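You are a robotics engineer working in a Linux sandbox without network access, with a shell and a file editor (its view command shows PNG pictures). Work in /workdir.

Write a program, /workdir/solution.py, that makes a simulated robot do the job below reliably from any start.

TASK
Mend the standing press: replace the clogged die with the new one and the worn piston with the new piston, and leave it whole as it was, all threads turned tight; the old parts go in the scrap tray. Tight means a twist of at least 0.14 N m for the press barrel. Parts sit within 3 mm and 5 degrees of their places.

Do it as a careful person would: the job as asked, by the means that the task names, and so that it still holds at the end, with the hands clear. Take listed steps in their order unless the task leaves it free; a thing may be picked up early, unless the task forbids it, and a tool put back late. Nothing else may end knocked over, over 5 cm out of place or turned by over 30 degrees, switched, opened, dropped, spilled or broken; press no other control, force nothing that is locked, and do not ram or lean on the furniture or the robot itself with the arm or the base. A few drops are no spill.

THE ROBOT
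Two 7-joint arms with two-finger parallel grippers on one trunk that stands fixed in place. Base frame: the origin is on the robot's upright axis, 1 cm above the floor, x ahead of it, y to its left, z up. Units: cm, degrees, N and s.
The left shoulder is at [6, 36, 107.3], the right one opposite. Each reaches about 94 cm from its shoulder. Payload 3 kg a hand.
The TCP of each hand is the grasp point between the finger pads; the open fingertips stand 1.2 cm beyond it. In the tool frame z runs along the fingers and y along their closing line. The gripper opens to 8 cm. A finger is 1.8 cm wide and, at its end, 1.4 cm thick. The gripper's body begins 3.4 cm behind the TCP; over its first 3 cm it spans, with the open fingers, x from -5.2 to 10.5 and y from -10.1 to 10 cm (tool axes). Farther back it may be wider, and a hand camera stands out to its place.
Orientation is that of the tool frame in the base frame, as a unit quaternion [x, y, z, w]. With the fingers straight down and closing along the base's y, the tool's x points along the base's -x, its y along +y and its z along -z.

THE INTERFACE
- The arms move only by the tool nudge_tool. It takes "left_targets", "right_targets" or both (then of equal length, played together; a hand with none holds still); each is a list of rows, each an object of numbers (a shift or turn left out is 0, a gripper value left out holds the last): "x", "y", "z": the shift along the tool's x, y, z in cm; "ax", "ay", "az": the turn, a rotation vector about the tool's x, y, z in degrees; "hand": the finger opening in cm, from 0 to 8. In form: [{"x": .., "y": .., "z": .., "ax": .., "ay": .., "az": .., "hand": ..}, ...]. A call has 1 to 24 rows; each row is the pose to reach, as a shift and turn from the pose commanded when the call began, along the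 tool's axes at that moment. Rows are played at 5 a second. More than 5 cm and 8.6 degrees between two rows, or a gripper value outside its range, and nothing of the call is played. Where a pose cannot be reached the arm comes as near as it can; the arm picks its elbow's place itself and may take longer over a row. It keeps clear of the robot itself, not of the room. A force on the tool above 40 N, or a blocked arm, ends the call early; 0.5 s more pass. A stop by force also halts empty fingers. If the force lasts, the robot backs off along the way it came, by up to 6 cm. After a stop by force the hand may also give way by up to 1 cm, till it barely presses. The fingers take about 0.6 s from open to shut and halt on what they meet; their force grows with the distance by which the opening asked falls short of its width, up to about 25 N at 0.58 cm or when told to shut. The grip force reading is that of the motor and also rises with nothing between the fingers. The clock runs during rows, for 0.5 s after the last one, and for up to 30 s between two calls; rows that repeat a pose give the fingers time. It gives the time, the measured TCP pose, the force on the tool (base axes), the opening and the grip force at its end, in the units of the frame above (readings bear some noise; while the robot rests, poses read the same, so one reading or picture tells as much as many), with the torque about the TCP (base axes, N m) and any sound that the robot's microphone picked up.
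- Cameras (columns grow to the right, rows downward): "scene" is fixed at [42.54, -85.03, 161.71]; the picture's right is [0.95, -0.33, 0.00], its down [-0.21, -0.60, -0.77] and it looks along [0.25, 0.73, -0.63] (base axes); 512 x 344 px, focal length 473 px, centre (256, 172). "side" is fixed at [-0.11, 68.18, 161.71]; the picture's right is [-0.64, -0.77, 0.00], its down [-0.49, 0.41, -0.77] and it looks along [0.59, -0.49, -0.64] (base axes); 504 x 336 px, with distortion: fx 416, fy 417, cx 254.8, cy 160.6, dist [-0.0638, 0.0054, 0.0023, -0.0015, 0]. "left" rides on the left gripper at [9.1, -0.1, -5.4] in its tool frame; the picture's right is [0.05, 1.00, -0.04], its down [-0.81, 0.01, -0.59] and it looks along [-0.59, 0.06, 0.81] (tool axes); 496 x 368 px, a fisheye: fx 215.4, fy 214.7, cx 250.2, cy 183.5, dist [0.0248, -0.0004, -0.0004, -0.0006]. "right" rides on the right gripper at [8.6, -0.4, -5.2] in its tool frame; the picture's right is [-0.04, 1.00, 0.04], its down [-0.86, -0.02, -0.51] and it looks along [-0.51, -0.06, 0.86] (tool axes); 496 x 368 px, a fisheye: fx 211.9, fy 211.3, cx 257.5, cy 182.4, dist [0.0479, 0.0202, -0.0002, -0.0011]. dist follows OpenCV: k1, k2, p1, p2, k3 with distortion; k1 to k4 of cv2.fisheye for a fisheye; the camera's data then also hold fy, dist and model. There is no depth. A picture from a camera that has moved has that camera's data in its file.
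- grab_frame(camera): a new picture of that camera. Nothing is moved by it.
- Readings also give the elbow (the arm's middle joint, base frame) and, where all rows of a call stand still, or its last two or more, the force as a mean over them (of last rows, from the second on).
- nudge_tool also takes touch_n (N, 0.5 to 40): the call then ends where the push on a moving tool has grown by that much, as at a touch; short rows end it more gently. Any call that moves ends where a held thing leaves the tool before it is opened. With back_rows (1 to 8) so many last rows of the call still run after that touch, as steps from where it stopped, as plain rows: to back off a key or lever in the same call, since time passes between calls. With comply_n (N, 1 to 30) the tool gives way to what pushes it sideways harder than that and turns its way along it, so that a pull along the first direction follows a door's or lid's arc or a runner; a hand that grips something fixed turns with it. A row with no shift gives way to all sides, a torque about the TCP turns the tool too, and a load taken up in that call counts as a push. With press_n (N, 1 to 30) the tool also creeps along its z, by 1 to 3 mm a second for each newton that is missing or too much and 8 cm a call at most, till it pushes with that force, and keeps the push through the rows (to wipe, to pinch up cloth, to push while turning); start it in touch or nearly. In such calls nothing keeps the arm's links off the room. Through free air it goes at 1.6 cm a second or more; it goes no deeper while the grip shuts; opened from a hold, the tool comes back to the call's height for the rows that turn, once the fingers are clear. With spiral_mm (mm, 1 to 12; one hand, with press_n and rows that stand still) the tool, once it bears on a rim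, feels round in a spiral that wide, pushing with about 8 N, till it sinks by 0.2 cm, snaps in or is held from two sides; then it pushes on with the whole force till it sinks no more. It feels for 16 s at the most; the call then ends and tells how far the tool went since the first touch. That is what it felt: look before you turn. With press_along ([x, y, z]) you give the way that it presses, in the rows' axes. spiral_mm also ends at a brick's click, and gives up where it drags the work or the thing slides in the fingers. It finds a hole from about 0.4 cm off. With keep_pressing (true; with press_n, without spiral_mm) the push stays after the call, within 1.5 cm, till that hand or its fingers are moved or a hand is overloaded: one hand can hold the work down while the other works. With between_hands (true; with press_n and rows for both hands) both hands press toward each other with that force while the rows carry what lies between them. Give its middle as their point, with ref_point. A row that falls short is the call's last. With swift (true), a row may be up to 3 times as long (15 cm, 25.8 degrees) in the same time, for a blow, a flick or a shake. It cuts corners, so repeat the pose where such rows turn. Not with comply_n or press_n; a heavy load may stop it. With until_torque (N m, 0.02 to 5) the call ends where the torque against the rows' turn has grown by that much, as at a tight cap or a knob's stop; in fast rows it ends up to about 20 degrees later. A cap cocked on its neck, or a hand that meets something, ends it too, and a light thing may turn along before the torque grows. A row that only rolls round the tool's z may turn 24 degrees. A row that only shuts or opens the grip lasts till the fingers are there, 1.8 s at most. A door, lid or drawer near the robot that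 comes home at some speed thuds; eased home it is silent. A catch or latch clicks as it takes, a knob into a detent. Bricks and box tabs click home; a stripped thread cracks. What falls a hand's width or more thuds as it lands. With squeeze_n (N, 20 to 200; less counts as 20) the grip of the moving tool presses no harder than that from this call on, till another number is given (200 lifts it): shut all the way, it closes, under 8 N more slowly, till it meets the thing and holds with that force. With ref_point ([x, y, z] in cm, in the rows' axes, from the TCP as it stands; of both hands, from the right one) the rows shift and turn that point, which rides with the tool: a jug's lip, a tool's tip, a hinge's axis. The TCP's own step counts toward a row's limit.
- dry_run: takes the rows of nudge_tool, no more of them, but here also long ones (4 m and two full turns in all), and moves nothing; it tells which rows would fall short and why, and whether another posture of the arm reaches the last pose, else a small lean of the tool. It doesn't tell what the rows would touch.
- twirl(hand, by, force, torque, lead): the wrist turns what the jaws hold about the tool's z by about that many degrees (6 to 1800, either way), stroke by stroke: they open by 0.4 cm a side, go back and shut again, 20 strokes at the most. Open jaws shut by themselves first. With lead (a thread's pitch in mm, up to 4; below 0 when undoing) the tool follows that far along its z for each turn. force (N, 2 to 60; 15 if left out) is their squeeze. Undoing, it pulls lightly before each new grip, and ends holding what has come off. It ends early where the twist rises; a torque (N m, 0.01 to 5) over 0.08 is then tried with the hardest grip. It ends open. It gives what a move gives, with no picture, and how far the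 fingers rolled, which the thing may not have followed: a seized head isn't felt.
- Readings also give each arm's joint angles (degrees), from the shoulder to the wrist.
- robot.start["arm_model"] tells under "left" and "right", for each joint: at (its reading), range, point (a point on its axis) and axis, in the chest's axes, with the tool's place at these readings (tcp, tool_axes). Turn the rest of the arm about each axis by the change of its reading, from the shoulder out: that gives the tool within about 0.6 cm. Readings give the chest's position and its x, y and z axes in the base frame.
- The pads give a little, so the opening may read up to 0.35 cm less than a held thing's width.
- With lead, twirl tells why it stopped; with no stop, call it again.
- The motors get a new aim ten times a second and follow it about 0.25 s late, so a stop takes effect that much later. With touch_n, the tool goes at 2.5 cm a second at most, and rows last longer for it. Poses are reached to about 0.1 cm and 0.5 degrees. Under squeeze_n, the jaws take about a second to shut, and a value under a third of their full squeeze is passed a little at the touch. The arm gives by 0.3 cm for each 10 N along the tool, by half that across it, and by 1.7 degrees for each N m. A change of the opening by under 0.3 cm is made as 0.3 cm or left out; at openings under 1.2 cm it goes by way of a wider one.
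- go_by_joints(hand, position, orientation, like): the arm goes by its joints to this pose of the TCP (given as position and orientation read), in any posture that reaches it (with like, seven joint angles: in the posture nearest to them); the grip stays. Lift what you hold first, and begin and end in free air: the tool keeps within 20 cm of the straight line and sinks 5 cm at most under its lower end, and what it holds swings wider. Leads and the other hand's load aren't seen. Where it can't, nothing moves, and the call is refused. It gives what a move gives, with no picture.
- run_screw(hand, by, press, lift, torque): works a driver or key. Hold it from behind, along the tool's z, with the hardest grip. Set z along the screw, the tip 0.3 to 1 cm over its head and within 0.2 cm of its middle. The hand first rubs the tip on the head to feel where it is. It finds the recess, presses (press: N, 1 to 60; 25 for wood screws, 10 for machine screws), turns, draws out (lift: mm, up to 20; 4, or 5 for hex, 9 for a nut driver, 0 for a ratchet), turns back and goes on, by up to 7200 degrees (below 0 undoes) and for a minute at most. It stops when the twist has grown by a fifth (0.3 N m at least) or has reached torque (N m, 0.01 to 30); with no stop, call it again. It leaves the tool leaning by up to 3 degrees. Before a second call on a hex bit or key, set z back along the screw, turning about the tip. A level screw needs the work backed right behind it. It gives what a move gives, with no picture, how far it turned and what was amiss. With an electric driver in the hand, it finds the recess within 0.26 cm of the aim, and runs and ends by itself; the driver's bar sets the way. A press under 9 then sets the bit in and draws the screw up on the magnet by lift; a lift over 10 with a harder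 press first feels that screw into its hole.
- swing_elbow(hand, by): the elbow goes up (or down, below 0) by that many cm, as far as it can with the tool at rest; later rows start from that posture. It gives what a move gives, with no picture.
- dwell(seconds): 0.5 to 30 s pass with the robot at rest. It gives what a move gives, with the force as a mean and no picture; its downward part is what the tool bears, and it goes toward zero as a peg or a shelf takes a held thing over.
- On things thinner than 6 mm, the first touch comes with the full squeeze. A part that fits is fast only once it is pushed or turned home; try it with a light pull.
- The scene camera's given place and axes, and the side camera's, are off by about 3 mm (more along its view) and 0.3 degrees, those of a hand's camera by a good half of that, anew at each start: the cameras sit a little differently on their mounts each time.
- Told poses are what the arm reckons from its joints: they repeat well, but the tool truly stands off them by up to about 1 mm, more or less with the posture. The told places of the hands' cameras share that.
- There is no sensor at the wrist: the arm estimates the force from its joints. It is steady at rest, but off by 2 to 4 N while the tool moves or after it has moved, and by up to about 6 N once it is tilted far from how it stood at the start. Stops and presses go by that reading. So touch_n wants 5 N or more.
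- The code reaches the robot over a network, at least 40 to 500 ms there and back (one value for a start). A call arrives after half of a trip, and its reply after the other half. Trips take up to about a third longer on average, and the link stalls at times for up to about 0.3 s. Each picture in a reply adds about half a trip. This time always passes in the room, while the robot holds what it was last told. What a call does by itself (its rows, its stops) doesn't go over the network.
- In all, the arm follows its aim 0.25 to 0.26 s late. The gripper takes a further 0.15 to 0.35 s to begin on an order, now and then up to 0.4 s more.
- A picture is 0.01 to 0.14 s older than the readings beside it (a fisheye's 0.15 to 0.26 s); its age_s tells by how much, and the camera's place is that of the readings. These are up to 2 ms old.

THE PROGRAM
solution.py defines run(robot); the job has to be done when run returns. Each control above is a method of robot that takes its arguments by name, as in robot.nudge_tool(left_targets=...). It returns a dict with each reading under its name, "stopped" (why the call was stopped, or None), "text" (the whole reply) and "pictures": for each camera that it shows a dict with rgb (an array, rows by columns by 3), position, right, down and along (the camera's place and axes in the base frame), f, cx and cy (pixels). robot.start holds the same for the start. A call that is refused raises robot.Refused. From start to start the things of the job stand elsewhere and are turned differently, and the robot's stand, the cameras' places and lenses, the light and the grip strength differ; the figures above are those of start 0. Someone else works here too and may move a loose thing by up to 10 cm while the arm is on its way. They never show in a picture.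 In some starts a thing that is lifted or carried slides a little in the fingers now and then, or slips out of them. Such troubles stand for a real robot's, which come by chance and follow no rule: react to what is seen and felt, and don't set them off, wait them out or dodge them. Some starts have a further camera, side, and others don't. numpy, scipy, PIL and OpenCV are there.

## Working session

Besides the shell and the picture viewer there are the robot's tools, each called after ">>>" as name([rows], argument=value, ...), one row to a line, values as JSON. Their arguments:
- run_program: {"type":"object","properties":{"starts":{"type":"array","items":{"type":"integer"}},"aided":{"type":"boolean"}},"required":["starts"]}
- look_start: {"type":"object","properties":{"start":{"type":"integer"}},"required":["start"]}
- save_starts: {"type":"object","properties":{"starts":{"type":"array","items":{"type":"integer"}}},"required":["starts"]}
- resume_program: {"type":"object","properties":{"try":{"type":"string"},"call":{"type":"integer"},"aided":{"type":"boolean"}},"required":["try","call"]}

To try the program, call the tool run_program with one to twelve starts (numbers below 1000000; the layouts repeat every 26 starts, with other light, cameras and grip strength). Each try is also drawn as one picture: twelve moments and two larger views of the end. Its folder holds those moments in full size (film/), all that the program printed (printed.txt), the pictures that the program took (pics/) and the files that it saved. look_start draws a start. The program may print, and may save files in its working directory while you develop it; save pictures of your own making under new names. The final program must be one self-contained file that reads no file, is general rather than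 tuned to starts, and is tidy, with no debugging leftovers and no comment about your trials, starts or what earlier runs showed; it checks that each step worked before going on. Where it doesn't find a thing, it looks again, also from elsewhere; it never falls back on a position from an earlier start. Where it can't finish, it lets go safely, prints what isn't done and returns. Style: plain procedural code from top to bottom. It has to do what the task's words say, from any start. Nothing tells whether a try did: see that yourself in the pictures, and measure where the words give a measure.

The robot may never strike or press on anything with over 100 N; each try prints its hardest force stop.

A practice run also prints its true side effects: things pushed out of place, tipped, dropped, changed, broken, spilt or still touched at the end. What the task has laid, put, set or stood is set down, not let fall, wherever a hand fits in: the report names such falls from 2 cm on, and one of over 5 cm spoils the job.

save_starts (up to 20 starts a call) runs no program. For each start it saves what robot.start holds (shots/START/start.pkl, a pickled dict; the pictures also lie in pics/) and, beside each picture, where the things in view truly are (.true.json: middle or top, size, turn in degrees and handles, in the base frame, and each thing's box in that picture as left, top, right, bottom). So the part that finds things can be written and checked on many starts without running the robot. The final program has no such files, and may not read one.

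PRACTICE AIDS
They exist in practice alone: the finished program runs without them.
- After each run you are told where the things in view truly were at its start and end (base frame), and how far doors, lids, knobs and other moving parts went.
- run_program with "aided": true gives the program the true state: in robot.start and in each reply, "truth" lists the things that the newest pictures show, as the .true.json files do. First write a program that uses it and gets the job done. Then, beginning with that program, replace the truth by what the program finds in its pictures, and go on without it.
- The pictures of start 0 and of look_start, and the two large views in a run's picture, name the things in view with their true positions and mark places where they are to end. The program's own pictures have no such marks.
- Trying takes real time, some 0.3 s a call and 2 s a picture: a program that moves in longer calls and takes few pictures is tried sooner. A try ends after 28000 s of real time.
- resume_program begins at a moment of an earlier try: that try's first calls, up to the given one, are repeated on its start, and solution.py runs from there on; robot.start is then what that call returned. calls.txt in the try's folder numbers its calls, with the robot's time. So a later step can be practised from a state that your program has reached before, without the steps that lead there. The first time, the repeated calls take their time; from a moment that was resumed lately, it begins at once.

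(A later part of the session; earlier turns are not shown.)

```bash
cd /workdir && cat src/g_job.py
```

```text
# ---------------------------------------------------------------- taking up and setting down

def fit_grasp(view, grasp, spread):
    """Fit the held part in a view: along the tool's x and y, downward, and in pitch. Gives the grasp and its match."""
    point, axes = view["tool"]
    ways = np.array([[1, 0, 0], [0, 1, 0], -axes[2] * [1, 0, 1]])
    (item,), share = fit(lambda n: [in_hand(slid(grasp, n[:3] @ ways, n[3]), view["tool"])], spread, [view],
                         other_things(cell.held["name"]), (6, 4, 3, 2), 0.15)
    return ((item["point"] - point) @ axes, axes.T @ item["axes"], grasp[2]), share


def note_grasp(name, hand):
    """Measure how a part that still rests on its support lies in the shut fingers."""
    view, item = look(hand), cell.things[name]
    point, axes = view["tool"]
    # The pads centre the part between them and square it up.
    axis = item["axes"][:, 2] @ axes
    lie = turn([0, np.degrees(np.arctan2(-axis[0], -axis[2])), 0]) @ facing(0)
    cell.held = dict(name=name, hand=hand, grasp=((item["point"] - point) @ axes * [1, 0, 1], lie, opening(hand)))
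    cell.held["grasp"] = fit_grasp(view, cell.held["grasp"], [0.02, 0.005, 1e-4, 1e-4])[0]
    cell.held["seen"] = fit_grasp(view, cell.held["grasp"], [1e-4, 0.01, 0.2, 1e-4])[0]


def check_grasp(view):
    """See whether the held part has slid in the fingers since it was last seen. Gives how far."""
    name, hand, grasp, before = (cell.held[key] for key in ("name", "hand", "grasp", "seen"))
    if opening(hand) < grasp[2] - 1.0:
        raise Mishap(f"the {name} has slipped out")
    down = -view["tool"][1][2] * [1, 0, 1]
    choices = [(before, 0.0, fit_grasp(view, before, [0.01, 0.02, 0.01, 0.1])[1])]
    for pitch, freedom, doubt in ((0, 1e-4, 0.08), (0, 5, 0.15), (-12, 5, 0.2), (12, 5, 0.2)):
        for drop in (-0.3, 0.0, 0.3, 0.6, 0.9):
            after, share = fit_grasp(view, slid(before, drop * down, pitch), [1e-4, 0.01, 0.2, freedom])
            tipped = length(turn_vector(after[1] @ before[1].T))
            # A slight pitch shows reliably only on the long bar.
            if name == "bar" or not 0.1 < tipped < 4.5:
                choices.append((after, length(after[0] - before[0]) + 0.05 * tipped, share - doubt))
    after, slide, _ = max(choices, key=lambda choice: choice[2])
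    if slide > 0.15:
        change = after[1] @ before[1].T
        cell.held.update(grasp=(after[0] + change @ (grasp[0] - before[0]), change @ grasp[1], grasp[2]), seen=after)
    cell.things[name] = in_hand(cell.held["grasp"], view["tool"])
    return slide


def back_off(name, hand, why):
    """Give up a grasp that has failed; the part is to be looked at anew."""
    rise(hand, 4)
    cell.fumbles += 1
    cell.lost.append(name)
    raise Mishap(why)


def reach_for(name, hold):
    """Bring the open fingers round a part, after a last look at it."""
    hand, before = hold["hand"], cell.things[name]
    # A try that ends on the way there counts twice.
    cell.tried += [(hold["point"], hold["axes"])] * 2
    grip(hand, hold["width"])
    travel(hand, hold["point"] + 4 * UP, hold["axes"])
    cell.tried.pop()
    review(look(hand), name)
    change = cell.things[name]["axes"] @ before["axes"].T
    point, axes = cell.things[name]["point"] + change @ (hold["point"] - before["point"]), change @ hold["axes"]
    if move(hand, point + 3 * UP, axes) or move(hand, point, axes, step=0.2, touch_n=7):
        back_off(name, hand, f"the hand met something on its way to the {name}")
    settle(hand, point, axes, 0.06)


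def pick(name, hold):
    """Grip a part and lift it clear of its place."""
    hand = hold["hand"]
    if cell.fumbles > (hold["cost"] < 20):
        shove(name)
    reach_for(name, hold)
    if abs(grip(hand, 0) + 0.1 - hold["grasp"][2]) > 0.45:
        grip(hand, hold["width"])
        back_off(name, hand, f"the fingers missed the {name}")
    cell.tried.pop()
    note_grasp(name, hand)
    draw_out(name, hand)


def draw_out(name, hand):
    """Lift the gripped part straight up, out of the press if it is in it."""
    depth = RIM[PARTS[name][0]] * cell.scale * in_press(name)
    vars(cell).update(mounted=[other for other in cell.mounted if other != name], fumbles=0, retakes=0)
    stop = move(hand, cell.aim[hand][0] + UP * (depth + 2.5), step=0.4)
    if stop:
        raise Mishap(f"lifting the {name} was stopped ({stop})")


def aligned(goal):
    """The tool pose, near the present one, that brings the held part to the goal."""
    offset, lie, _ = cell.held["grasp"]
    axes = cell.aim[cell.held["hand"]][1]
    axes = turn(swing((axes @ lie)[:, 2], goal["axes"][:, 2])) @ axes
    if goal["shape"] == "bar":
        axes = turn(UP * wrap(2 * (bearing(goal["axes"][:, 0]) - bearing((axes @ lie)[:, 0]))) / 2) @ axes
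    return goal["point"] - axes @ offset, axes


def release():
    """Let go of the held part where it rests, and draw the fingers off it."""
    name, hand, grasp = (cell.held[key] for key in ("name", "hand", "grasp"))
    if opening(hand) < grasp[2] - 1.0:
        raise Mishap(f"the {name} has slipped out")
    cell.things[name] = in_hand(grasp, tool(hand))
    grip(hand, grasp[2] + 0.6)
    grip(hand, grasp[2] + 1.5)
    cell.held = None
    rise(hand, 4)


def set_down(places):
    """Set the held part on the best of the places. Tells whether there was a way to."""
    name, hand = cell.held["name"], cell.held["hand"]
    for _ in range(5):
        puts = holds(hand, name, places, cell.held["grasp"])
        if not puts:
            return False
        goal = puts[0]["item"]
        travel(hand, puts[0]["point"] + 4 * UP, puts[0]["axes"])
        view = look(hand)
        slide = check_grasp(view)
        review(view, *["tray"][:int(in_tray(goal))])
        if slide > 0.4:
            continue
        point, axes = aligned(goal)
        move(hand, point + 3 * UP, axes)
        if abs(lower(hand, point, axes, 0.9)) < 0.7:
            release()
            cell.things[name] = dict(goal, point=at_height(cell.things[name]["point"], goal["point"][2]))
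            if tilt(goal) > 1 and not study(name, goal) or tilt(goal) < 1 and not refit(name, [look(hand)]):
                seek(name)
            return True
        rise(hand, 4)
        places = [place for place in places if length(place[1]["point"] - goal["point"]) > 2.5]
    raise Mishap(f"no firm place was found for the {name}")


def transfer(name, *choices):
    """Move a part to the best place of the first list of places that can be used. Tells whether there was a way to."""
    if not cell.held:
        ways = [best_transfer(name, places) for places in choices]
        costs = [way["cost"] + (2 + 2 * cell.layings) * rank for rank, way in enumerate(ways)]
        if np.isinf(min(costs)):
            return False
        pick(name, ways[np.argmin(costs)])
        cell.layings += np.argmin(costs)
    return any(set_down(places) for places in choices)


def shove(name):
    """With shut fingers, push or roll a loose part that is hard to grasp into the open. A bar on its edge topples."""
    cell.fumbles = 0
    for _, hand, start, shift, axes, rolls in [] if in_press(name) else pushes(name)[:1]:
        cell.tried.append((start, axes))
        cell.lost.append(name)
        grip(hand, 0)
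        travel(hand, start + 4 * UP, axes)
        if lower(hand, start, axes, 0.3 * rolls) < 0.45:
            move(hand, cell.aim[hand][0] + shift, step=0.2, touch_n=8)
        rise(hand, 4)
        raise Mishap(f"the {name} had to be pushed free")


def in_press(name):
    return length(cell.things[name]["point"] - seat(name)["point"]) < 3


def in_tray(item):
    tray = cell.things["tray"]
    return (np.abs(to_own(tray, item["point"])) < tray["solids"][0][2] + [-1.5, -1.5, 5]).all()


# ---------------------------------------------------------------- the steps of the job

# The barrel's thread: how far above its seat it begins, its pitch, and the twist in N m that counts as tight.
THREAD, LEAD, TIGHT = 0.45, 0.15, 0.14


def put_aside(name):
    """Stand a part on the table; if no grasp allows that, lay it or push it so that the next one does."""
    standing, lying = table_places(name)
    if transfer(name, standing, lying):
        return
    # Fingers that reach below the held part meet the table first.
    raised = [(cost + 9 * gap, shifted([item], gap * UP)[0]) for gap in (0.5, 1.0, 1.5) for cost, item in standing[:50]]
    if cell.held and set_down(raised):
        return seek(name)
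    if not cell.held:
        shove(name)
        cell.lost.append(name)
    raise Mishap(f"there is no way to move the {name} as it lies")


def scrap(name):
    """Put an old part in the tray, by way of the table if need be, and see that it is there.

    One that has fallen in is taken up again and set down properly, if a few tries allow that.
    """
    for _ in range(4):
        if not cell.held and in_tray(cell.things[name]) and cell.retakes <= 0:
            return review(views_round(cell.things[name]["point"], 1, 13)[0], name, "tray")
        cell.retakes -= 1
        if not transfer(name, tray_places(name, name == "worn piston" and tilt(cell.things[name]) > 45)):
            put_aside(name)
    raise Mishap(f"the {name} isn't in the tray")


def roll(hand, by, rows, **options):
    """Turn the tool about its own axis, clockwise from above. Gives the stop."""
    rows = [{"az": by * k / rows} for k in range(1, rows + 1)]
    cell.reading = cell.robot.nudge_tool(**{hand + "_targets": rows}, **options)
    cell.aim[hand] = tool(hand)
    return cell.reading["stopped"]


def regrip_barrel(hand, raised, by, squeeze=HARDEST):
    """Wind the open hand back far enough for a turn by this angle, and grip the barrel again."""
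    offset, _, width = grasp_for("barrel", 0)
    point = seat("barrel")["point"] + UP * (offset[2] + raised)
    yaw = bearing(point - SHOULDER[hand]) - 45 * SIDE[hand] + by / 2
    move(hand, point + 0.3 * UP, facing(yaw_and_lean(hand, *tool(hand))[0]))
    back = yaw_and_lean(hand, *tool(hand))[0] - yaw
    roll(hand, back, int(abs(back) / 20) + 1)
    settle(hand, point, facing(yaw), 0.06)
    if abs(grip(hand, 0, squeeze) + 0.1 - width) > 0.45:
        leave_barrel(hand)
        raise Mishap("the fingers missed the barrel")


def reach_barrel():
    """Bring a hand's open fingers round the mounted barrel. Gives that hand."""
    ways = picks("barrel", fitters()[:1], [grasp_for("barrel", 0)])
    if not ways:
        raise Stuck("the barrel is out of reach")
    reach_for("barrel", dict(ways[0], point=ways[0]["point"] + THREAD * UP))
    return ways[0]["hand"]


def leave_barrel(hand):
    grip(hand, 4.8)
    rise(hand, 4)


def stroke(hand, sense, raised, squeeze, bear):
    """Turn the barrel by one swing of the wrist, or till its thread holds.

    The hand bears down with a share of its squeeze, so that the pads skid before the loose press
    turns along. Gives the angle turned, and the twist at the end: the moment's drop on letting go.
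    """
    regrip_barrel(hand, raised, 250 * sense, squeeze)
    push = dict(press_n=max(2.0, bear * cell.reading[hand + "_finger_force"]))
    limit = dict(until_torque=0.27) if sense > 0 else {}
    roll(hand, 0, 4, **push)
    moments = [sense * cell.reading[hand + "_moment"][2]]
    while len(moments) < 9 and moments[-1] < np.median(moments[:-1] or moments) + 0.25:
        stop = roll(hand, 30 * sense, 4, **push, **limit)
        if stop:
            roll(hand, 12 * sense, 10, **push)
            break
        moments.append(sense * cell.reading[hand + "_moment"][2])
    borne = cell.reading[hand + "_moment"][2]
    grip(hand, opening(hand) + 1.6)
    twist = sense * (borne - cell.reading[hand + "_moment"][2])
    if twist > 0.1:
        review(look(hand), "stand")
    return 30 * (len(moments) - 1), twist


def comes_free(hand):
    """Lift the barrel a little. Keeps hold of it if the press stays behind, and tells so."""
    regrip_barrel(hand, THREAD - 0.3, 0)
    cell.things["barrel"] = shifted([seat("barrel")], THREAD * UP)[0]
    note_grasp("barrel", hand)
    move(hand, cell.aim[hand][0] + 0.7 * UP, step=0.15)
    stand = shifted([cell.things["stand"]], 0.35 * UP)
    (seen,), _ = fit(lambda n: shifted(stand, n), [0.2, 0.2, 0.5], [look(hand)], [cell.things["barrel"]], (9, 6, 4, 2))
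    if seen["point"][2] > cell.table + 0.35:
        move(hand, cell.aim[hand][0] - 0.7 * UP, step=0.15)
        grip(hand, 4.8)
        cell.held = None
    return bool(cell.held)


def unscrew(name):
    """Undo the barrel till it lifts off without the press."""
    if name not in cell.mounted:
        return
    hand, turned, holds_fast = reach_barrel(), 0.0, 0
    for _ in range(24):
        angle, twist = stroke(hand, -1, min(THREAD, LEAD * turned / 360), HARDEST, (0.3, 0.45, 0.12)[holds_fast % 3])
        if twist > 0.1:
            holds_fast += 1
        else:
            turned += angle
        if turned > 360 * (THREAD / LEAD + 0.7) and comes_free(hand):
            return draw_out(name, hand)
    leave_barrel(hand)
    raise Stuck("the barrel doesn't come off")


def tighten(name):
    """Set the barrel on, run it down its thread till it holds, and prove its twist and its height."""
    install(name)
    hand, turned, holds_fast, tight = reach_barrel(), 0.0, 0, False
    for _ in range(30):
        effort = (HARDEST, 0.15) if holds_fast > 1 else (28, 0.33)
        angle, twist = stroke(hand, 1, max(0.0, THREAD - LEAD * turned / 360), *effort)
        turned, holds_fast = turned + angle, holds_fast + (twist > 0.1)
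        tight = twist > TIGHT + (0.08 if holds_fast < 5 else 0.04)
        if tight or holds_fast > 7 or turned > 2400:
            break
    leave_barrel(hand)
    if not tight or height_over_seat(name, hand) > 0.22:
        unscrew(name)
        raise Mishap("the barrel didn't run down tight")


def likeliest_spot(seen, misses):
    """Where to try a part's foot: near where its mate is seen, away from where it has met the rim."""
    spots = seen + np.dstack([*np.mgrid[-0.4:0.41:0.02, -0.4:0.41:0.02], np.zeros((41, 41))])
    odds = 1 / (1 + (length(spots - seen) / 0.13) ** 2) ** 2
    for miss in misses:
        odds *= 0.07 + ramp(length((spots - miss)[..., :2]), 0.04, 0.12)
    return spots.reshape(-1, 3)[ndimage.gaussian_filter(odds, 2).argmax()]


def centre_over(spot):
    """Trim the tool's place till the held part's foot stands over a spot."""
    hand = cell.held["hand"]
    for _ in range(4):
        error = at_height(spot - end_of(in_hand(cell.held["grasp"], tool(hand)), -1), 0)
        if length(error) > 0.03:
            play(hand, [(cell.aim[hand][0] + 0.8 * error, cell.aim[hand][1])])


def sink(hand, z):
    """Feel straight down for something at the tool height z. Gives how far above it the tool stopped."""
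    return lower(hand, at_height(cell.aim[hand][0], z), cell.aim[hand][1], 0.55)


def squarely_held():
    """Whether the held part lies upright, and deep enough in the fingers to be pushed on."""
    offset, lie, _ = cell.held["grasp"]
    return lie[2, 2] < -np.cos(np.radians(6)) and offset[2] < grasp_for(PARTS[cell.held["name"]][0], 0)[0][2] + 0.3


def true_seat(name, view):
    """A part's seat, placed by the very edges that it has to meet, so that the camera's errors cancel."""
    neck = dict(cell.things["stand"], solids=[cylinder(1.84, (4.6, NECK_TOP)), hole(1.62, NECK_TOP)])
    parts = press_parts() if name == "bar" else [neck, *press_parts()[1:]]
    items, _ = fit(lambda n: shifted(parts, [n[0], n[1], 0]), [0.02, 0.02], [view],
                   other_things("stand"), (3, 2, 2), 0.15)
    return shifted([seat(name)], items[0]["point"] - neck["point"])[0]


def mate(name):
    """Try the held part on its mate, a little to one side each time, and push it home. Tells whether it went."""
    hand, shape = cell.held["hand"], PARTS[name][0]
    rim, landing = RIM[shape] * cell.scale, THREAD * (shape == "barrel")
    hover = rim + (2.5 if shape == "barrel" else 1.7)
    ways = holds(hand, name, [(0, shifted([seat(name)], landing * UP)[0])], cell.held["grasp"], 1.0)
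    if not ways:
        return False
    point, axes = ways[0]["point"], ways[0]["axes"]
    # The bar hides the press from straight above.
    aside = 7 * (shape == "bar") * axes[:, 1] * np.sign(axes[:, 1] @ (point - SHOULDER[hand]))
    misses, levels = [], []
    for _ in range(24):
        if len(levels) % 8 == 0 or levels[-1] > 0.25:
            travel(hand, point + UP * hover + aside, axes)
            view, levels = look(hand), []
            check_grasp(view)
            review(view, "stand")
            if not squarely_held():
                return False
            goal = true_seat(name, view)
            point, axes = aligned(goal)
            move(hand, point + UP * hover, axes, step=1.0)
        spot = likeliest_spot(end_of(goal, -1), misses)
        if not move(hand, point + spot - end_of(goal, -1) + UP * (rim + 0.45), axes, step=0.15, touch_n=7):
            centre_over(spot)
            sink(hand, point[2] + rim)
        height = tool(hand)[0][2] - point[2] - rim
        if height < max([-0.06] + levels) - 0.18 and abs(sink(hand, point[2] + landing)) < 0.22:
            release()
            return True
        # An earlier touch that went deeper than this one was no miss.
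        if levels and -0.25 < levels[-1] < height - 0.18:
            misses.pop()
        levels.append(height)
        misses.append(end_of(in_hand(cell.held["grasp"], tool(hand)), -1))
        move(hand, at_height(tool(hand)[0], point[2] + rim + max(height, 0) + 0.4), step=0.4)
    rise(hand, 2)
    return False


def height_over_seat(name, hand):
    """Feel how far the top of a part in the press stands above where it belongs."""
    return feel(hand, end_of(seat(name), 1))


def install(name):
    """Take a part upright, by way of the table if need be, seat it in the press and feel that it is home."""
    shape = PARTS[name][0]
    for _ in range(7):
        if name in cell.mounted:
            return
        if not cell.held and tilt(cell.things[name]) < 3:
            ways = [way for hand in fitters() for way in picks(name, [hand], [grasp_for(shape, 0)])]
            if ways:
                pick(name, ways[0])
        hand = cell.held and cell.held["hand"]
        if not (hand and squarely_held() and mate(name)):
            put_aside(name)
            continue
        height = 0.0 if name == "barrel" else height_over_seat(name, hand)
        if abs(height) > 0.22:
            cell.things[name] = shifted([seat(name)], height * UP)[0]
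            cell.lost += [name] if height < 0 or shape == "die" else []
            raise Mishap(f"the {name} isn't felt in its seat")
        cell.mounted.append(name)
        cell.things[name] = seat(name)
    raise Mishap(f"the {name} doesn't go in")


def inspect(name):
    """See from above that the press is whole, with its topmost part lying true."""
    install(name)
    views = views_round(cell.things["stand"]["point"], 3, 24)
    item, match = judge(name, seat(name), views, [0.3, 0.3, 0.3, 2, 2, 2])
    if not refit_press(views) or match < 0.42:
        cell.lost += ["stand", name] if match < 0.42 else ["stand"]
        raise Mishap("the press isn't seen whole")
    if length(item["point"] - seat(name)["point"]) > 0.45 or length(turn_vector(item["axes"].T @ seat(name)["axes"])) > 4:
        cell.mounted.remove(name)
        cell.things[name] = item
        raise Mishap(f"the {name} lies askew")


def recover():
    """Catch up with what a mishap left: a part gone from the fingers, or things gone from their places."""
    if cell.held:
        name, hand, grasp = (cell.held[key] for key in ("name", "hand", "grasp"))
        cell.things[name] = in_hand(grasp, tool(hand))
        if grip(hand, 0) < grasp[2] - 1.0:
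            cell.held, cell.retakes = None, 5
            cell.lost.append(name)
            rise(hand, 6)
    while cell.lost:
        name = cell.lost[0]
        last = cell.things[name]["point"]
        seek(name)
        if name in cell.things and length(cell.things[name]["point"] - last) < 0.8:
            cell.unmoved.add(name)
        del cell.lost[0]


def persevere(step, *names):
    """Do a step, and try it again after a mishap."""
    vars(cell).update(tried=[], fumbles=0, layings=0)
    for _ in range(40):
        try:
            recover()
            return step(*names)
        except Mishap as mishap:
            print(f"{step.__name__} {' '.join(names)}: {mishap}")
    raise Stuck("too many tries")


def let_go():
    """Set down what is held: on a free spot of the table, or else on what lies under it."""
    cell.lost = []
    try:
        if cell.held:
            persevere(put_aside, cell.held["name"])
    except Stuck:
        if cell.held:
            hand = cell.held["hand"]
            move(hand, at_height(cell.aim[hand][0], cell.table + 1.5), step=0.3, touch_n=6)
            release()


def run(robot):
    vars(cell).update(robot=robot, reading=robot.start, scale=1.0, things={}, clutter=np.zeros((7, *MAP_SIZE)),
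                      mounted=["bar", "worn piston", "barrel", "clogged die"], held=None, lost=[],
                      unmoved=set(), retakes=0, casts={hand: [[0, 0]] for hand in SIDE})
    cell.aim = {hand: tool(hand) for hand in SIDE}
    steps = [(survey,), (find, "tray"), (find, "new piston"), (find, "new die"),
             (put_aside, "bar"), (scrap, "worn piston"), (unscrew, "barrel"), (put_aside, "barrel"),
             (scrap, "clogged die"), (install, "new die"), (tighten, "barrel"), (install, "new piston"),
             (install, "bar"), (inspect, "bar"), (scrap, "worn piston"), (scrap, "clogged die")]
    try:
        while steps:
            persevere(*steps[0])
            del steps[0]
        print("The press is mended.")
    except Exception as trouble:
        print(f"Stopped, as {trouble}. Not done:", ", ".join(" ".join([step.__name__, *names]) for step, *names in steps))
    for step, *names in ((let_go,), (park, "left"), (park, "right")) if cell.things else ():
        try:
            step(*names)
        except Exception as trouble:
            print(f"The hands aren't cleared, as {trouble}.")
```

```bash
cd /workdir && cat src/a_motion.py src/f_watch.py
```

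```text
"""Mend the standing press: a new die and a new piston go in, the old ones go in the scrap tray.

Lengths are in cm and angles in degrees. Every thing is a few boxes and cylinders whose edges are
fitted to the hand cameras' pictures; every fit of one part in another is checked by touch.
"""
import itertools
from types import SimpleNamespace

import cv2
import numpy as np
from scipy import ndimage
from scipy.spatial.transform import Rotation

UP = np.array([0.0, 0.0, 1.0])
SHOULDER = {"left": np.array([6.0, 36.0, 107.3]), "right": np.array([6.0, -36.0, 107.3])}
SIDE = {"left": 1.0, "right": -1.0}
FINGERTIP = 1.22
HARDEST = 200

cell = SimpleNamespace()


class Stuck(Exception):
    """A step of the job cannot be done."""


class Mishap(Exception):
    """One try at a step went wrong."""


# ---------------------------------------------------------------- geometry

def unit(v):
    return v / (np.linalg.norm(v, axis=-1, keepdims=True) + 1e-12)


def length(v):
    return np.linalg.norm(v, axis=-1)


def wrap(angle, low=-180.0):
    return (angle - low) % 360.0 + low


def turn(vector):
    return Rotation.from_rotvec(np.array(vector, float), degrees=True).as_matrix()


def turn_vector(axes):
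    return Rotation.from_matrix(axes).as_rotvec(degrees=True)


def swing(a, b):
    """The rotation vector that takes direction a to direction b the short way."""
    normal = np.cross(a, b)
    return unit(normal) * np.degrees(np.arctan2(length(normal), a @ b))


def heading(yaw):
    return np.array([np.cos(np.radians(yaw)), np.sin(np.radians(yaw)), 0.0])


def bearing(v):
    return np.degrees(np.arctan2(v[..., 1], v[..., 0]))


def at_height(point, z):
    return np.array([point[0], point[1], z])


def facing(yaw, lean=(0.0, 0.0, 0.0)):
    """Tool axes with the fingers down and the camera looking along yaw, then tipped by lean."""
    return turn(lean) @ turn(UP * yaw) @ np.diag([-1.0, 1.0, -1.0])


def wrist_yaw(hand, point, axes):
    """The tool's yaw against the way out from the shoulder, counted within the wrist's range."""
    across, along = axes[..., 0], axes[..., 2]
    yaw = bearing(-across - along * across[..., 2:] / (1 - along[..., 2:]))
    return wrap(SIDE[hand] * (yaw - bearing(point - SHOULDER[hand])), -225.0)


def yaw_and_lean(hand, point, axes):
    """The inverse of facing."""
    return bearing(point - SHOULDER[hand]) + SIDE[hand] * wrist_yaw(hand, point, axes), swing(-UP, axes[:, 2])


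# ---------------------------------------------------------------- arm motion

def tool(hand):
    """The measured place and axes of a hand's TCP."""
    axes = Rotation.from_quat(cell.reading[hand + "_orientation"]).as_matrix()
    return np.array(cell.reading[hand + "_position"], float), axes


def opening(hand):
    return cell.reading[hand + "_gripper_width"]


def play(hand, poses, width=None, **options):
    """Play base-frame poses as one call and keep track of the commanded pose. Gives the stop."""
    start, start_axes = cell.aim[hand]
    rows = []
    for point, axes in poses:
        numbers = np.r_[(point - start) @ start_axes, turn_vector(start_axes.T @ axes)]
        rows.append(dict(zip(("x", "y", "z", "ax", "ay", "az"), numbers.round(4).tolist())))
        if width is not None:
            rows[-1]["hand"] = float(width)
    cell.reading = cell.robot.nudge_tool(**{hand + "_targets": rows}, **options)
    point, axes = tool(hand)
    miss, twist = poses[-1][0] - point, turn_vector(poses[-1][1] @ axes.T)
    if cell.reading["stopped"] or length(miss) > 0.25 or length(twist) > 1.2:
        cell.aim[hand] = point, axes
    else:
        cell.aim[hand] = point + 0.5 * miss, turn(0.5 * twist) @ axes
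    return cell.reading["stopped"]


def line(hand, start, end, step, spin=7.0):
    """Poses from one pose to another, turning the way the wrist can."""
    yaw_a, lean_a = yaw_and_lean(hand, *start)
    yaw_b, lean_b = yaw_and_lean(hand, *end)
    angle = np.hypot(yaw_b - yaw_a, 1.3 * length(lean_b - lean_a))
    count = int(max(1, np.ceil(length(end[0] - start[0]) / step), np.ceil(angle / spin)))
    return [(start[0] + t * (end[0] - start[0]),
             facing(yaw_a + t * (yaw_b - yaw_a), lean_a + t * (lean_b - lean_a)))
            for t in np.arange(1, count + 1) / count]


def move(hand, point, axes=None, step=3.0, **options):
    """Go straight to a pose. Gives None on arrival, else why the tool stopped."""
    axes = cell.aim[hand][1] if axes is None else axes
    while True:
        poses = line(hand, cell.aim[hand], (point, axes), step)
        stop = play(hand, poses[:24], **options)
        if not stop and length(tool(hand)[0] - poses[:24][-1][0]) > 1.0:
            stop = "the arm fell short"
        if stop or len(poses) <= 24:
            return stop


def settle(hand, point, axes, within=0.035):
    """Trim the pose until the readings agree with it."""
    for _ in range(4):
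        here, here_axes = tool(hand)
        if length((here - point) * [1, 1, 0.5]) < within and length(turn_vector(axes @ here_axes.T)) < 7 * within:
            return
        play(hand, [(point, axes)])


def grip(hand, width, squeeze=HARDEST):
    """Drive the fingers to an opening and give the opening that they reach."""
    cell.reading = cell.robot.nudge_tool(**{hand + "_targets": [{"hand": float(width)}] * 2}, squeeze_n=squeeze)
    return opening(hand)



# ---------------------------------------------------------------- getting about and keeping watch

def fly(hand, point, axes):
    """Go up, across and down to a pose, clear of all that is known."""
    start, start_axes = cell.aim[hand]
    z = cruise_height(hand, (start, start_axes), (point, axes), opening(hand))
    legs = (at_height(start, max(z, start[2])), start_axes), (at_height(point, max(z, point[2])), axes), (point, axes)
    for leg in legs:
        if length(leg[0] - cell.aim[hand][0]) > 0.2 or not np.allclose(leg[1], cell.aim[hand][1], atol=0.02):
            stop = move(hand, *leg)
            if stop and (cell.reading["stopped"] or leg is legs[-1]):
                raise Mishap(f"the {hand} hand stopped on its way ({stop})")


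def park(hand):
    point = np.array([44.0, 44.0 * SIDE[hand], 106.0])
    if length(tool(hand)[0] - point) > 2:
        fly(hand, point, facing(0))


def travel(hand, point, axes):
    """Take a hand to a pose, with the other one out of its way."""
    park("right" if hand == "left" else "left")
    fly(hand, point, axes)


def rise(hand, by):
    return move(hand, cell.aim[hand][0] + UP * by, step=0.7)


def lower(hand, point, axes, beyond=0.5):
    """Come down on a pose till something is touched. Gives how far above the pose that was."""
    if tool(hand)[0][2] < point[2] + 0.8 or not move(hand, point + 0.45 * UP, axes, step=0.22, touch_n=7):
        move(hand, point - beyond * UP, axes, step=0.08, touch_n=6)
    return tool(hand)[0][2] - point[2]


def feel(hand, point):
    """Touch a top with the shut fingers. Gives how far above the point it lies."""
    pose = point + UP * FINGERTIP, facing(bearing(cell.things["stand"]["axes"][:, 0]) - 45)
    travel(hand, pose[0] + 2.5 * UP, pose[1])
    grip(hand, 0)
    height = lower(hand, *pose, beyond=1.5)
    if height > 0.35:
        rise(hand, 0.5)
        height += lower(hand, pose[0] + height * UP, pose[1])
    rise(hand, 2.5)
    return height


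def look_from(hand, point, roll):
    """A view with the fingers down at a point, or as near to it as the arm reaches."""
    outward = at_height(point - SHOULDER[hand], 0)
    travel(hand, point - unit(outward) * max(0, length(outward) - 75), facing(bearing(outward) + SIDE[hand] * roll))
    return look(hand)


def press_parts():
    return [cell.things[name] for name in ("stand", *cell.mounted)]


def place_press(stand):
    cell.things["stand"], cell.table, cell.scale = stand, stand["point"][2], stand["scale"]
    cell.things.update({name: seat(name) for name in cell.mounted})


def refit_press(views):
    """Follow small shifts and turns of the press. Tells whether the views show it about where it was."""
    items, share = press_parts(), 0.0
    across = [(0, y, yaw) for yaw in sorted(range(-21, 22, 3), key=abs) for y in (0, -0.6, 0.6)]
    # Most edges run along the press and match even when it has slid that way, so that way is always searched.
    along = [(x, 0, 0) for x in np.arange(-2, 2.1, 0.4)]
    for trials, enough in ((across, 0.65), (along, 1.0)):
        for parts in [shifted(items, items[0]["axes"] @ [x, y, 0], UP * yaw) for x, y, yaw in trials]:
            found = fit(lambda n: shifted(parts, [n[0], n[1], 0], UP * n[2]), [0.4, 0.4, 2], views,
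                        other_things("stand"), (8, 5, 3, 2, 2), 0.4)
            items, share = max((items, share), found, key=lambda pair: pair[1])
            if share > enough:
                break
    if share > 0.55:
        place_press(items[0])
    return share > 0.55


def refit(name, views):
    """Follow small shifts of a loose thing. Tells whether the views show it about where it was."""
    item = cell.things[name]
    if name == "tray":
        walls = to_base(item, [middle + t * half * (half == half.max()) + half * UP / 2
                               for _, middle, half in item["solids"][1:] for t in np.linspace(-0.7, 0.7, 9)])
        shown, dark = (seen_at(views, images, walls, other_things(name), 0.01).sum() for images in (
            [view["clear"] for view in views], [ndimage.maximum_filter(dark_walls(view), 15) for view in views]))
        return dark > 0.35 * shown - 1
    item, match = judge(name, item, views, [0.5, 0.5, 1e-4, 1e-4, 1e-4, 4], (8, 5, 3, 2))
    if match > 0.42:
        cell.things[name] = item
    return match > 0.42


def shows(view, name):
    """Whether a view ought to show most of a thing, from near by."""
    item = cell.things[name]
    points = to_base(item, outline(item, view["eye"], 1.0)[0])
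    return length(item["point"] - view["tool"][0]) < 20 and \
        seen_at([view], [view["clear"]], points, other_things(name), 0.01).mean() > 0.7


def review(view, *targets):
    """Check in a view that the targets and the things round them are still in their places."""
    targets, missing = ["stand" if name in cell.mounted else name for name in targets], set()
    for name in list(cell.things):
        if name not in (*cell.mounted, carried(view["hand"])) and (name in targets or shows(view, name)):
            before = dict(cell.things)
            if not (refit_press([view]) if name == "stand" else refit(name, [view])):
                missing.add(name)
            if name not in targets:
                cell.things = before
    # A thing that a search has found unmoved is only hard to see from here.
    cell.lost += sorted(missing - cell.unmoved)
    if cell.lost:
        raise Mishap("not seen in place: " + ", ".join(cell.lost))
    cell.unmoved -= missing


def views_round(target, count, height):
    """Views of a point from several sides."""
    hand = cell.held["hand"] if cell.held else nearer_hand(target + [0, 8, 0])
    if not cell.held and opening(hand) < 7:
        grip(hand, 8)
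    views = []
    for pose in outlooks(hand, target, count, height):
        travel(hand, *pose)
        views.append(look(hand))
    return views


def record(name, item):
    """Take a thing's new place for true."""
    if name in cell.mounted and length(item["point"] - seat(name)["point"]) > 1:
        cell.mounted.remove(name)
    cell.things[name] = item
    place_press(cell.things["stand"])


def study(name, guess):
    """Find a thing's pose from close by a guess at it. Tells whether it is there."""
    before = dict(cell.things), list(cell.mounted)
    record(name, guess)
    views = views_round(guess["point"], 3, 24 if name == "stand" else np.clip(guess["point"][2] - cell.table + 9, 13, 26))
    item, match = locate(name, views, guess["point"], 14 if name in ("bar", "stand") else 6)
    if name not in GROUNDED:
        item, match = max((item, match), rest(name, *judge(name, guess, views, [1, 1, 1, 10, 10, 10]), views),
                          key=lambda pair: pair[1])
    cell.things, cell.mounted = before
    if match < {"bar": 0.66, "stand": 0.4}.get(name, 0.52):
        return False
    record(name, item)
    return name != "stand" or refit_press(views)


def seek(name):
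    """Look for a thing round its last place, then over the rest of the table."""
    stand = cell.things["stand"]
    last = cell.things.get(name, stand)["point"]
    for target in [last] + [to_base(stand, [x, -8, 0]) for x in (22, -22, 0, 42, -42)]:
        views = views_round(at_height(target, cell.table), 3, 26 if "stand" in cell.lost else 20)
        if name == "tray":
            tray = find_tray(views)
            if tray:
                return record(name, tray)
        else:
            item, match = locate(name, views, target, 26)
            if match > 0.35 and study(name, item):
                return
    if name != "block":
        raise Stuck(f"the {name} is nowhere to be seen")
    cell.things.pop(name, None)


def first_sight():
    """Find the press roughly, from high above the table. Gives the views."""
    views = [make_view(hand, cell.reading["pictures"][hand]) for hand in SIDE if cell.reading is cell.robot.start]
    for x, y, yaw in ((62, 20, 0), (70, 30, 60), (66, 20, -30)):
        for hand in sorted(SIDE, key=lambda hand: SIDE[hand] * tool(hand)[0][1]):
            move(hand, np.array([x, 4 + SIDE[hand] * y, 110.0]), facing(-SIDE[hand] * yaw))
            views.append(look(hand))
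        stand = find_press(views)
        if stand:
            place_press(stand)
            return views
    raise Stuck("the press is nowhere to be seen")


def true_up(views, spread, trim_spread):
    """Fit the press's place, turn and size together with the place of the camera that took the views."""
    parts = press_parts()
    items, share = fit(lambda n: shifted(parts, n[:3], UP * n[3], n[4]), spread, views,
                       reaches=(14, 10, 7, 5, 3, 2, 2), spacing=0.6, trim_spread=trim_spread)
    if share < 0.68:
        raise Mishap("the press doesn't show clearly")
    return items[0]


def survey():
    """Find the press, the tray and the spares, chart the table, and true up both hand cameras."""
    cell.trim = {hand: np.zeros(6) for hand in SIDE}
    high = [view for view in first_sight() if view["hand"] == "left"]
    stand = cell.things["stand"]
    over = [look_from("left", to_base(stand, z * UP), roll) for z, roll in ((28, 0), (22, 90), (22, 0), (22, -90), (22, -180))]
    beside = [look_from("left", to_base(stand, [22, -8, 22]), roll) for roll in (-90, 0, 90)]
    place_press(true_up(high + over + beside, [1.5, 1.5, 1.5, 4, 0.04], [0.3, 0.3, 0.001, 0.25, 0.25, 0.25]))

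    height = feel("left", to_base(cell.things["bar"], 0.7 * UP))
    if abs(height) > 1.2:
        raise Mishap("the bar isn't felt where it is seen")
    cell.trim["left"] = cell.trim["left"] - height * np.eye(6)[2]
    place_press(shifted(press_parts(), height * UP)[0])

    # The two arms reckon their places a little differently, so the press may seem shifted to the right one.
    across = [look_from("right", to_base(stand, [x, -4, z]), roll)
              for x, z, roll in ((-22, 26, 0), (-22, 26, -90), (-6, 23, -150), (-6, 23, -30), (-6, 23, 90))]
    true_up(across, [0.1, 0.1, 1e-4, 1e-4, 1e-6], [0.25] * 6)

    tray = find_tray(across[:2] + over[:2])
    if tray:
        cell.things["tray"] = tray
    map_clutter(over + beside + across)
    for name in ("block", "new piston", "new die", "block"):
        item, match = locate(name, beside + over[-2:], stand["point"], 45)
        if match > 0.4:
            cell.things[name] = item
    map_clutter(over + beside + across)


def find(name):
    """See a spare from close by, and search for what the survey has missed."""
    if name not in cell.things or name != "tray" and not study(name, cell.things[name]):
        seek(name)
```

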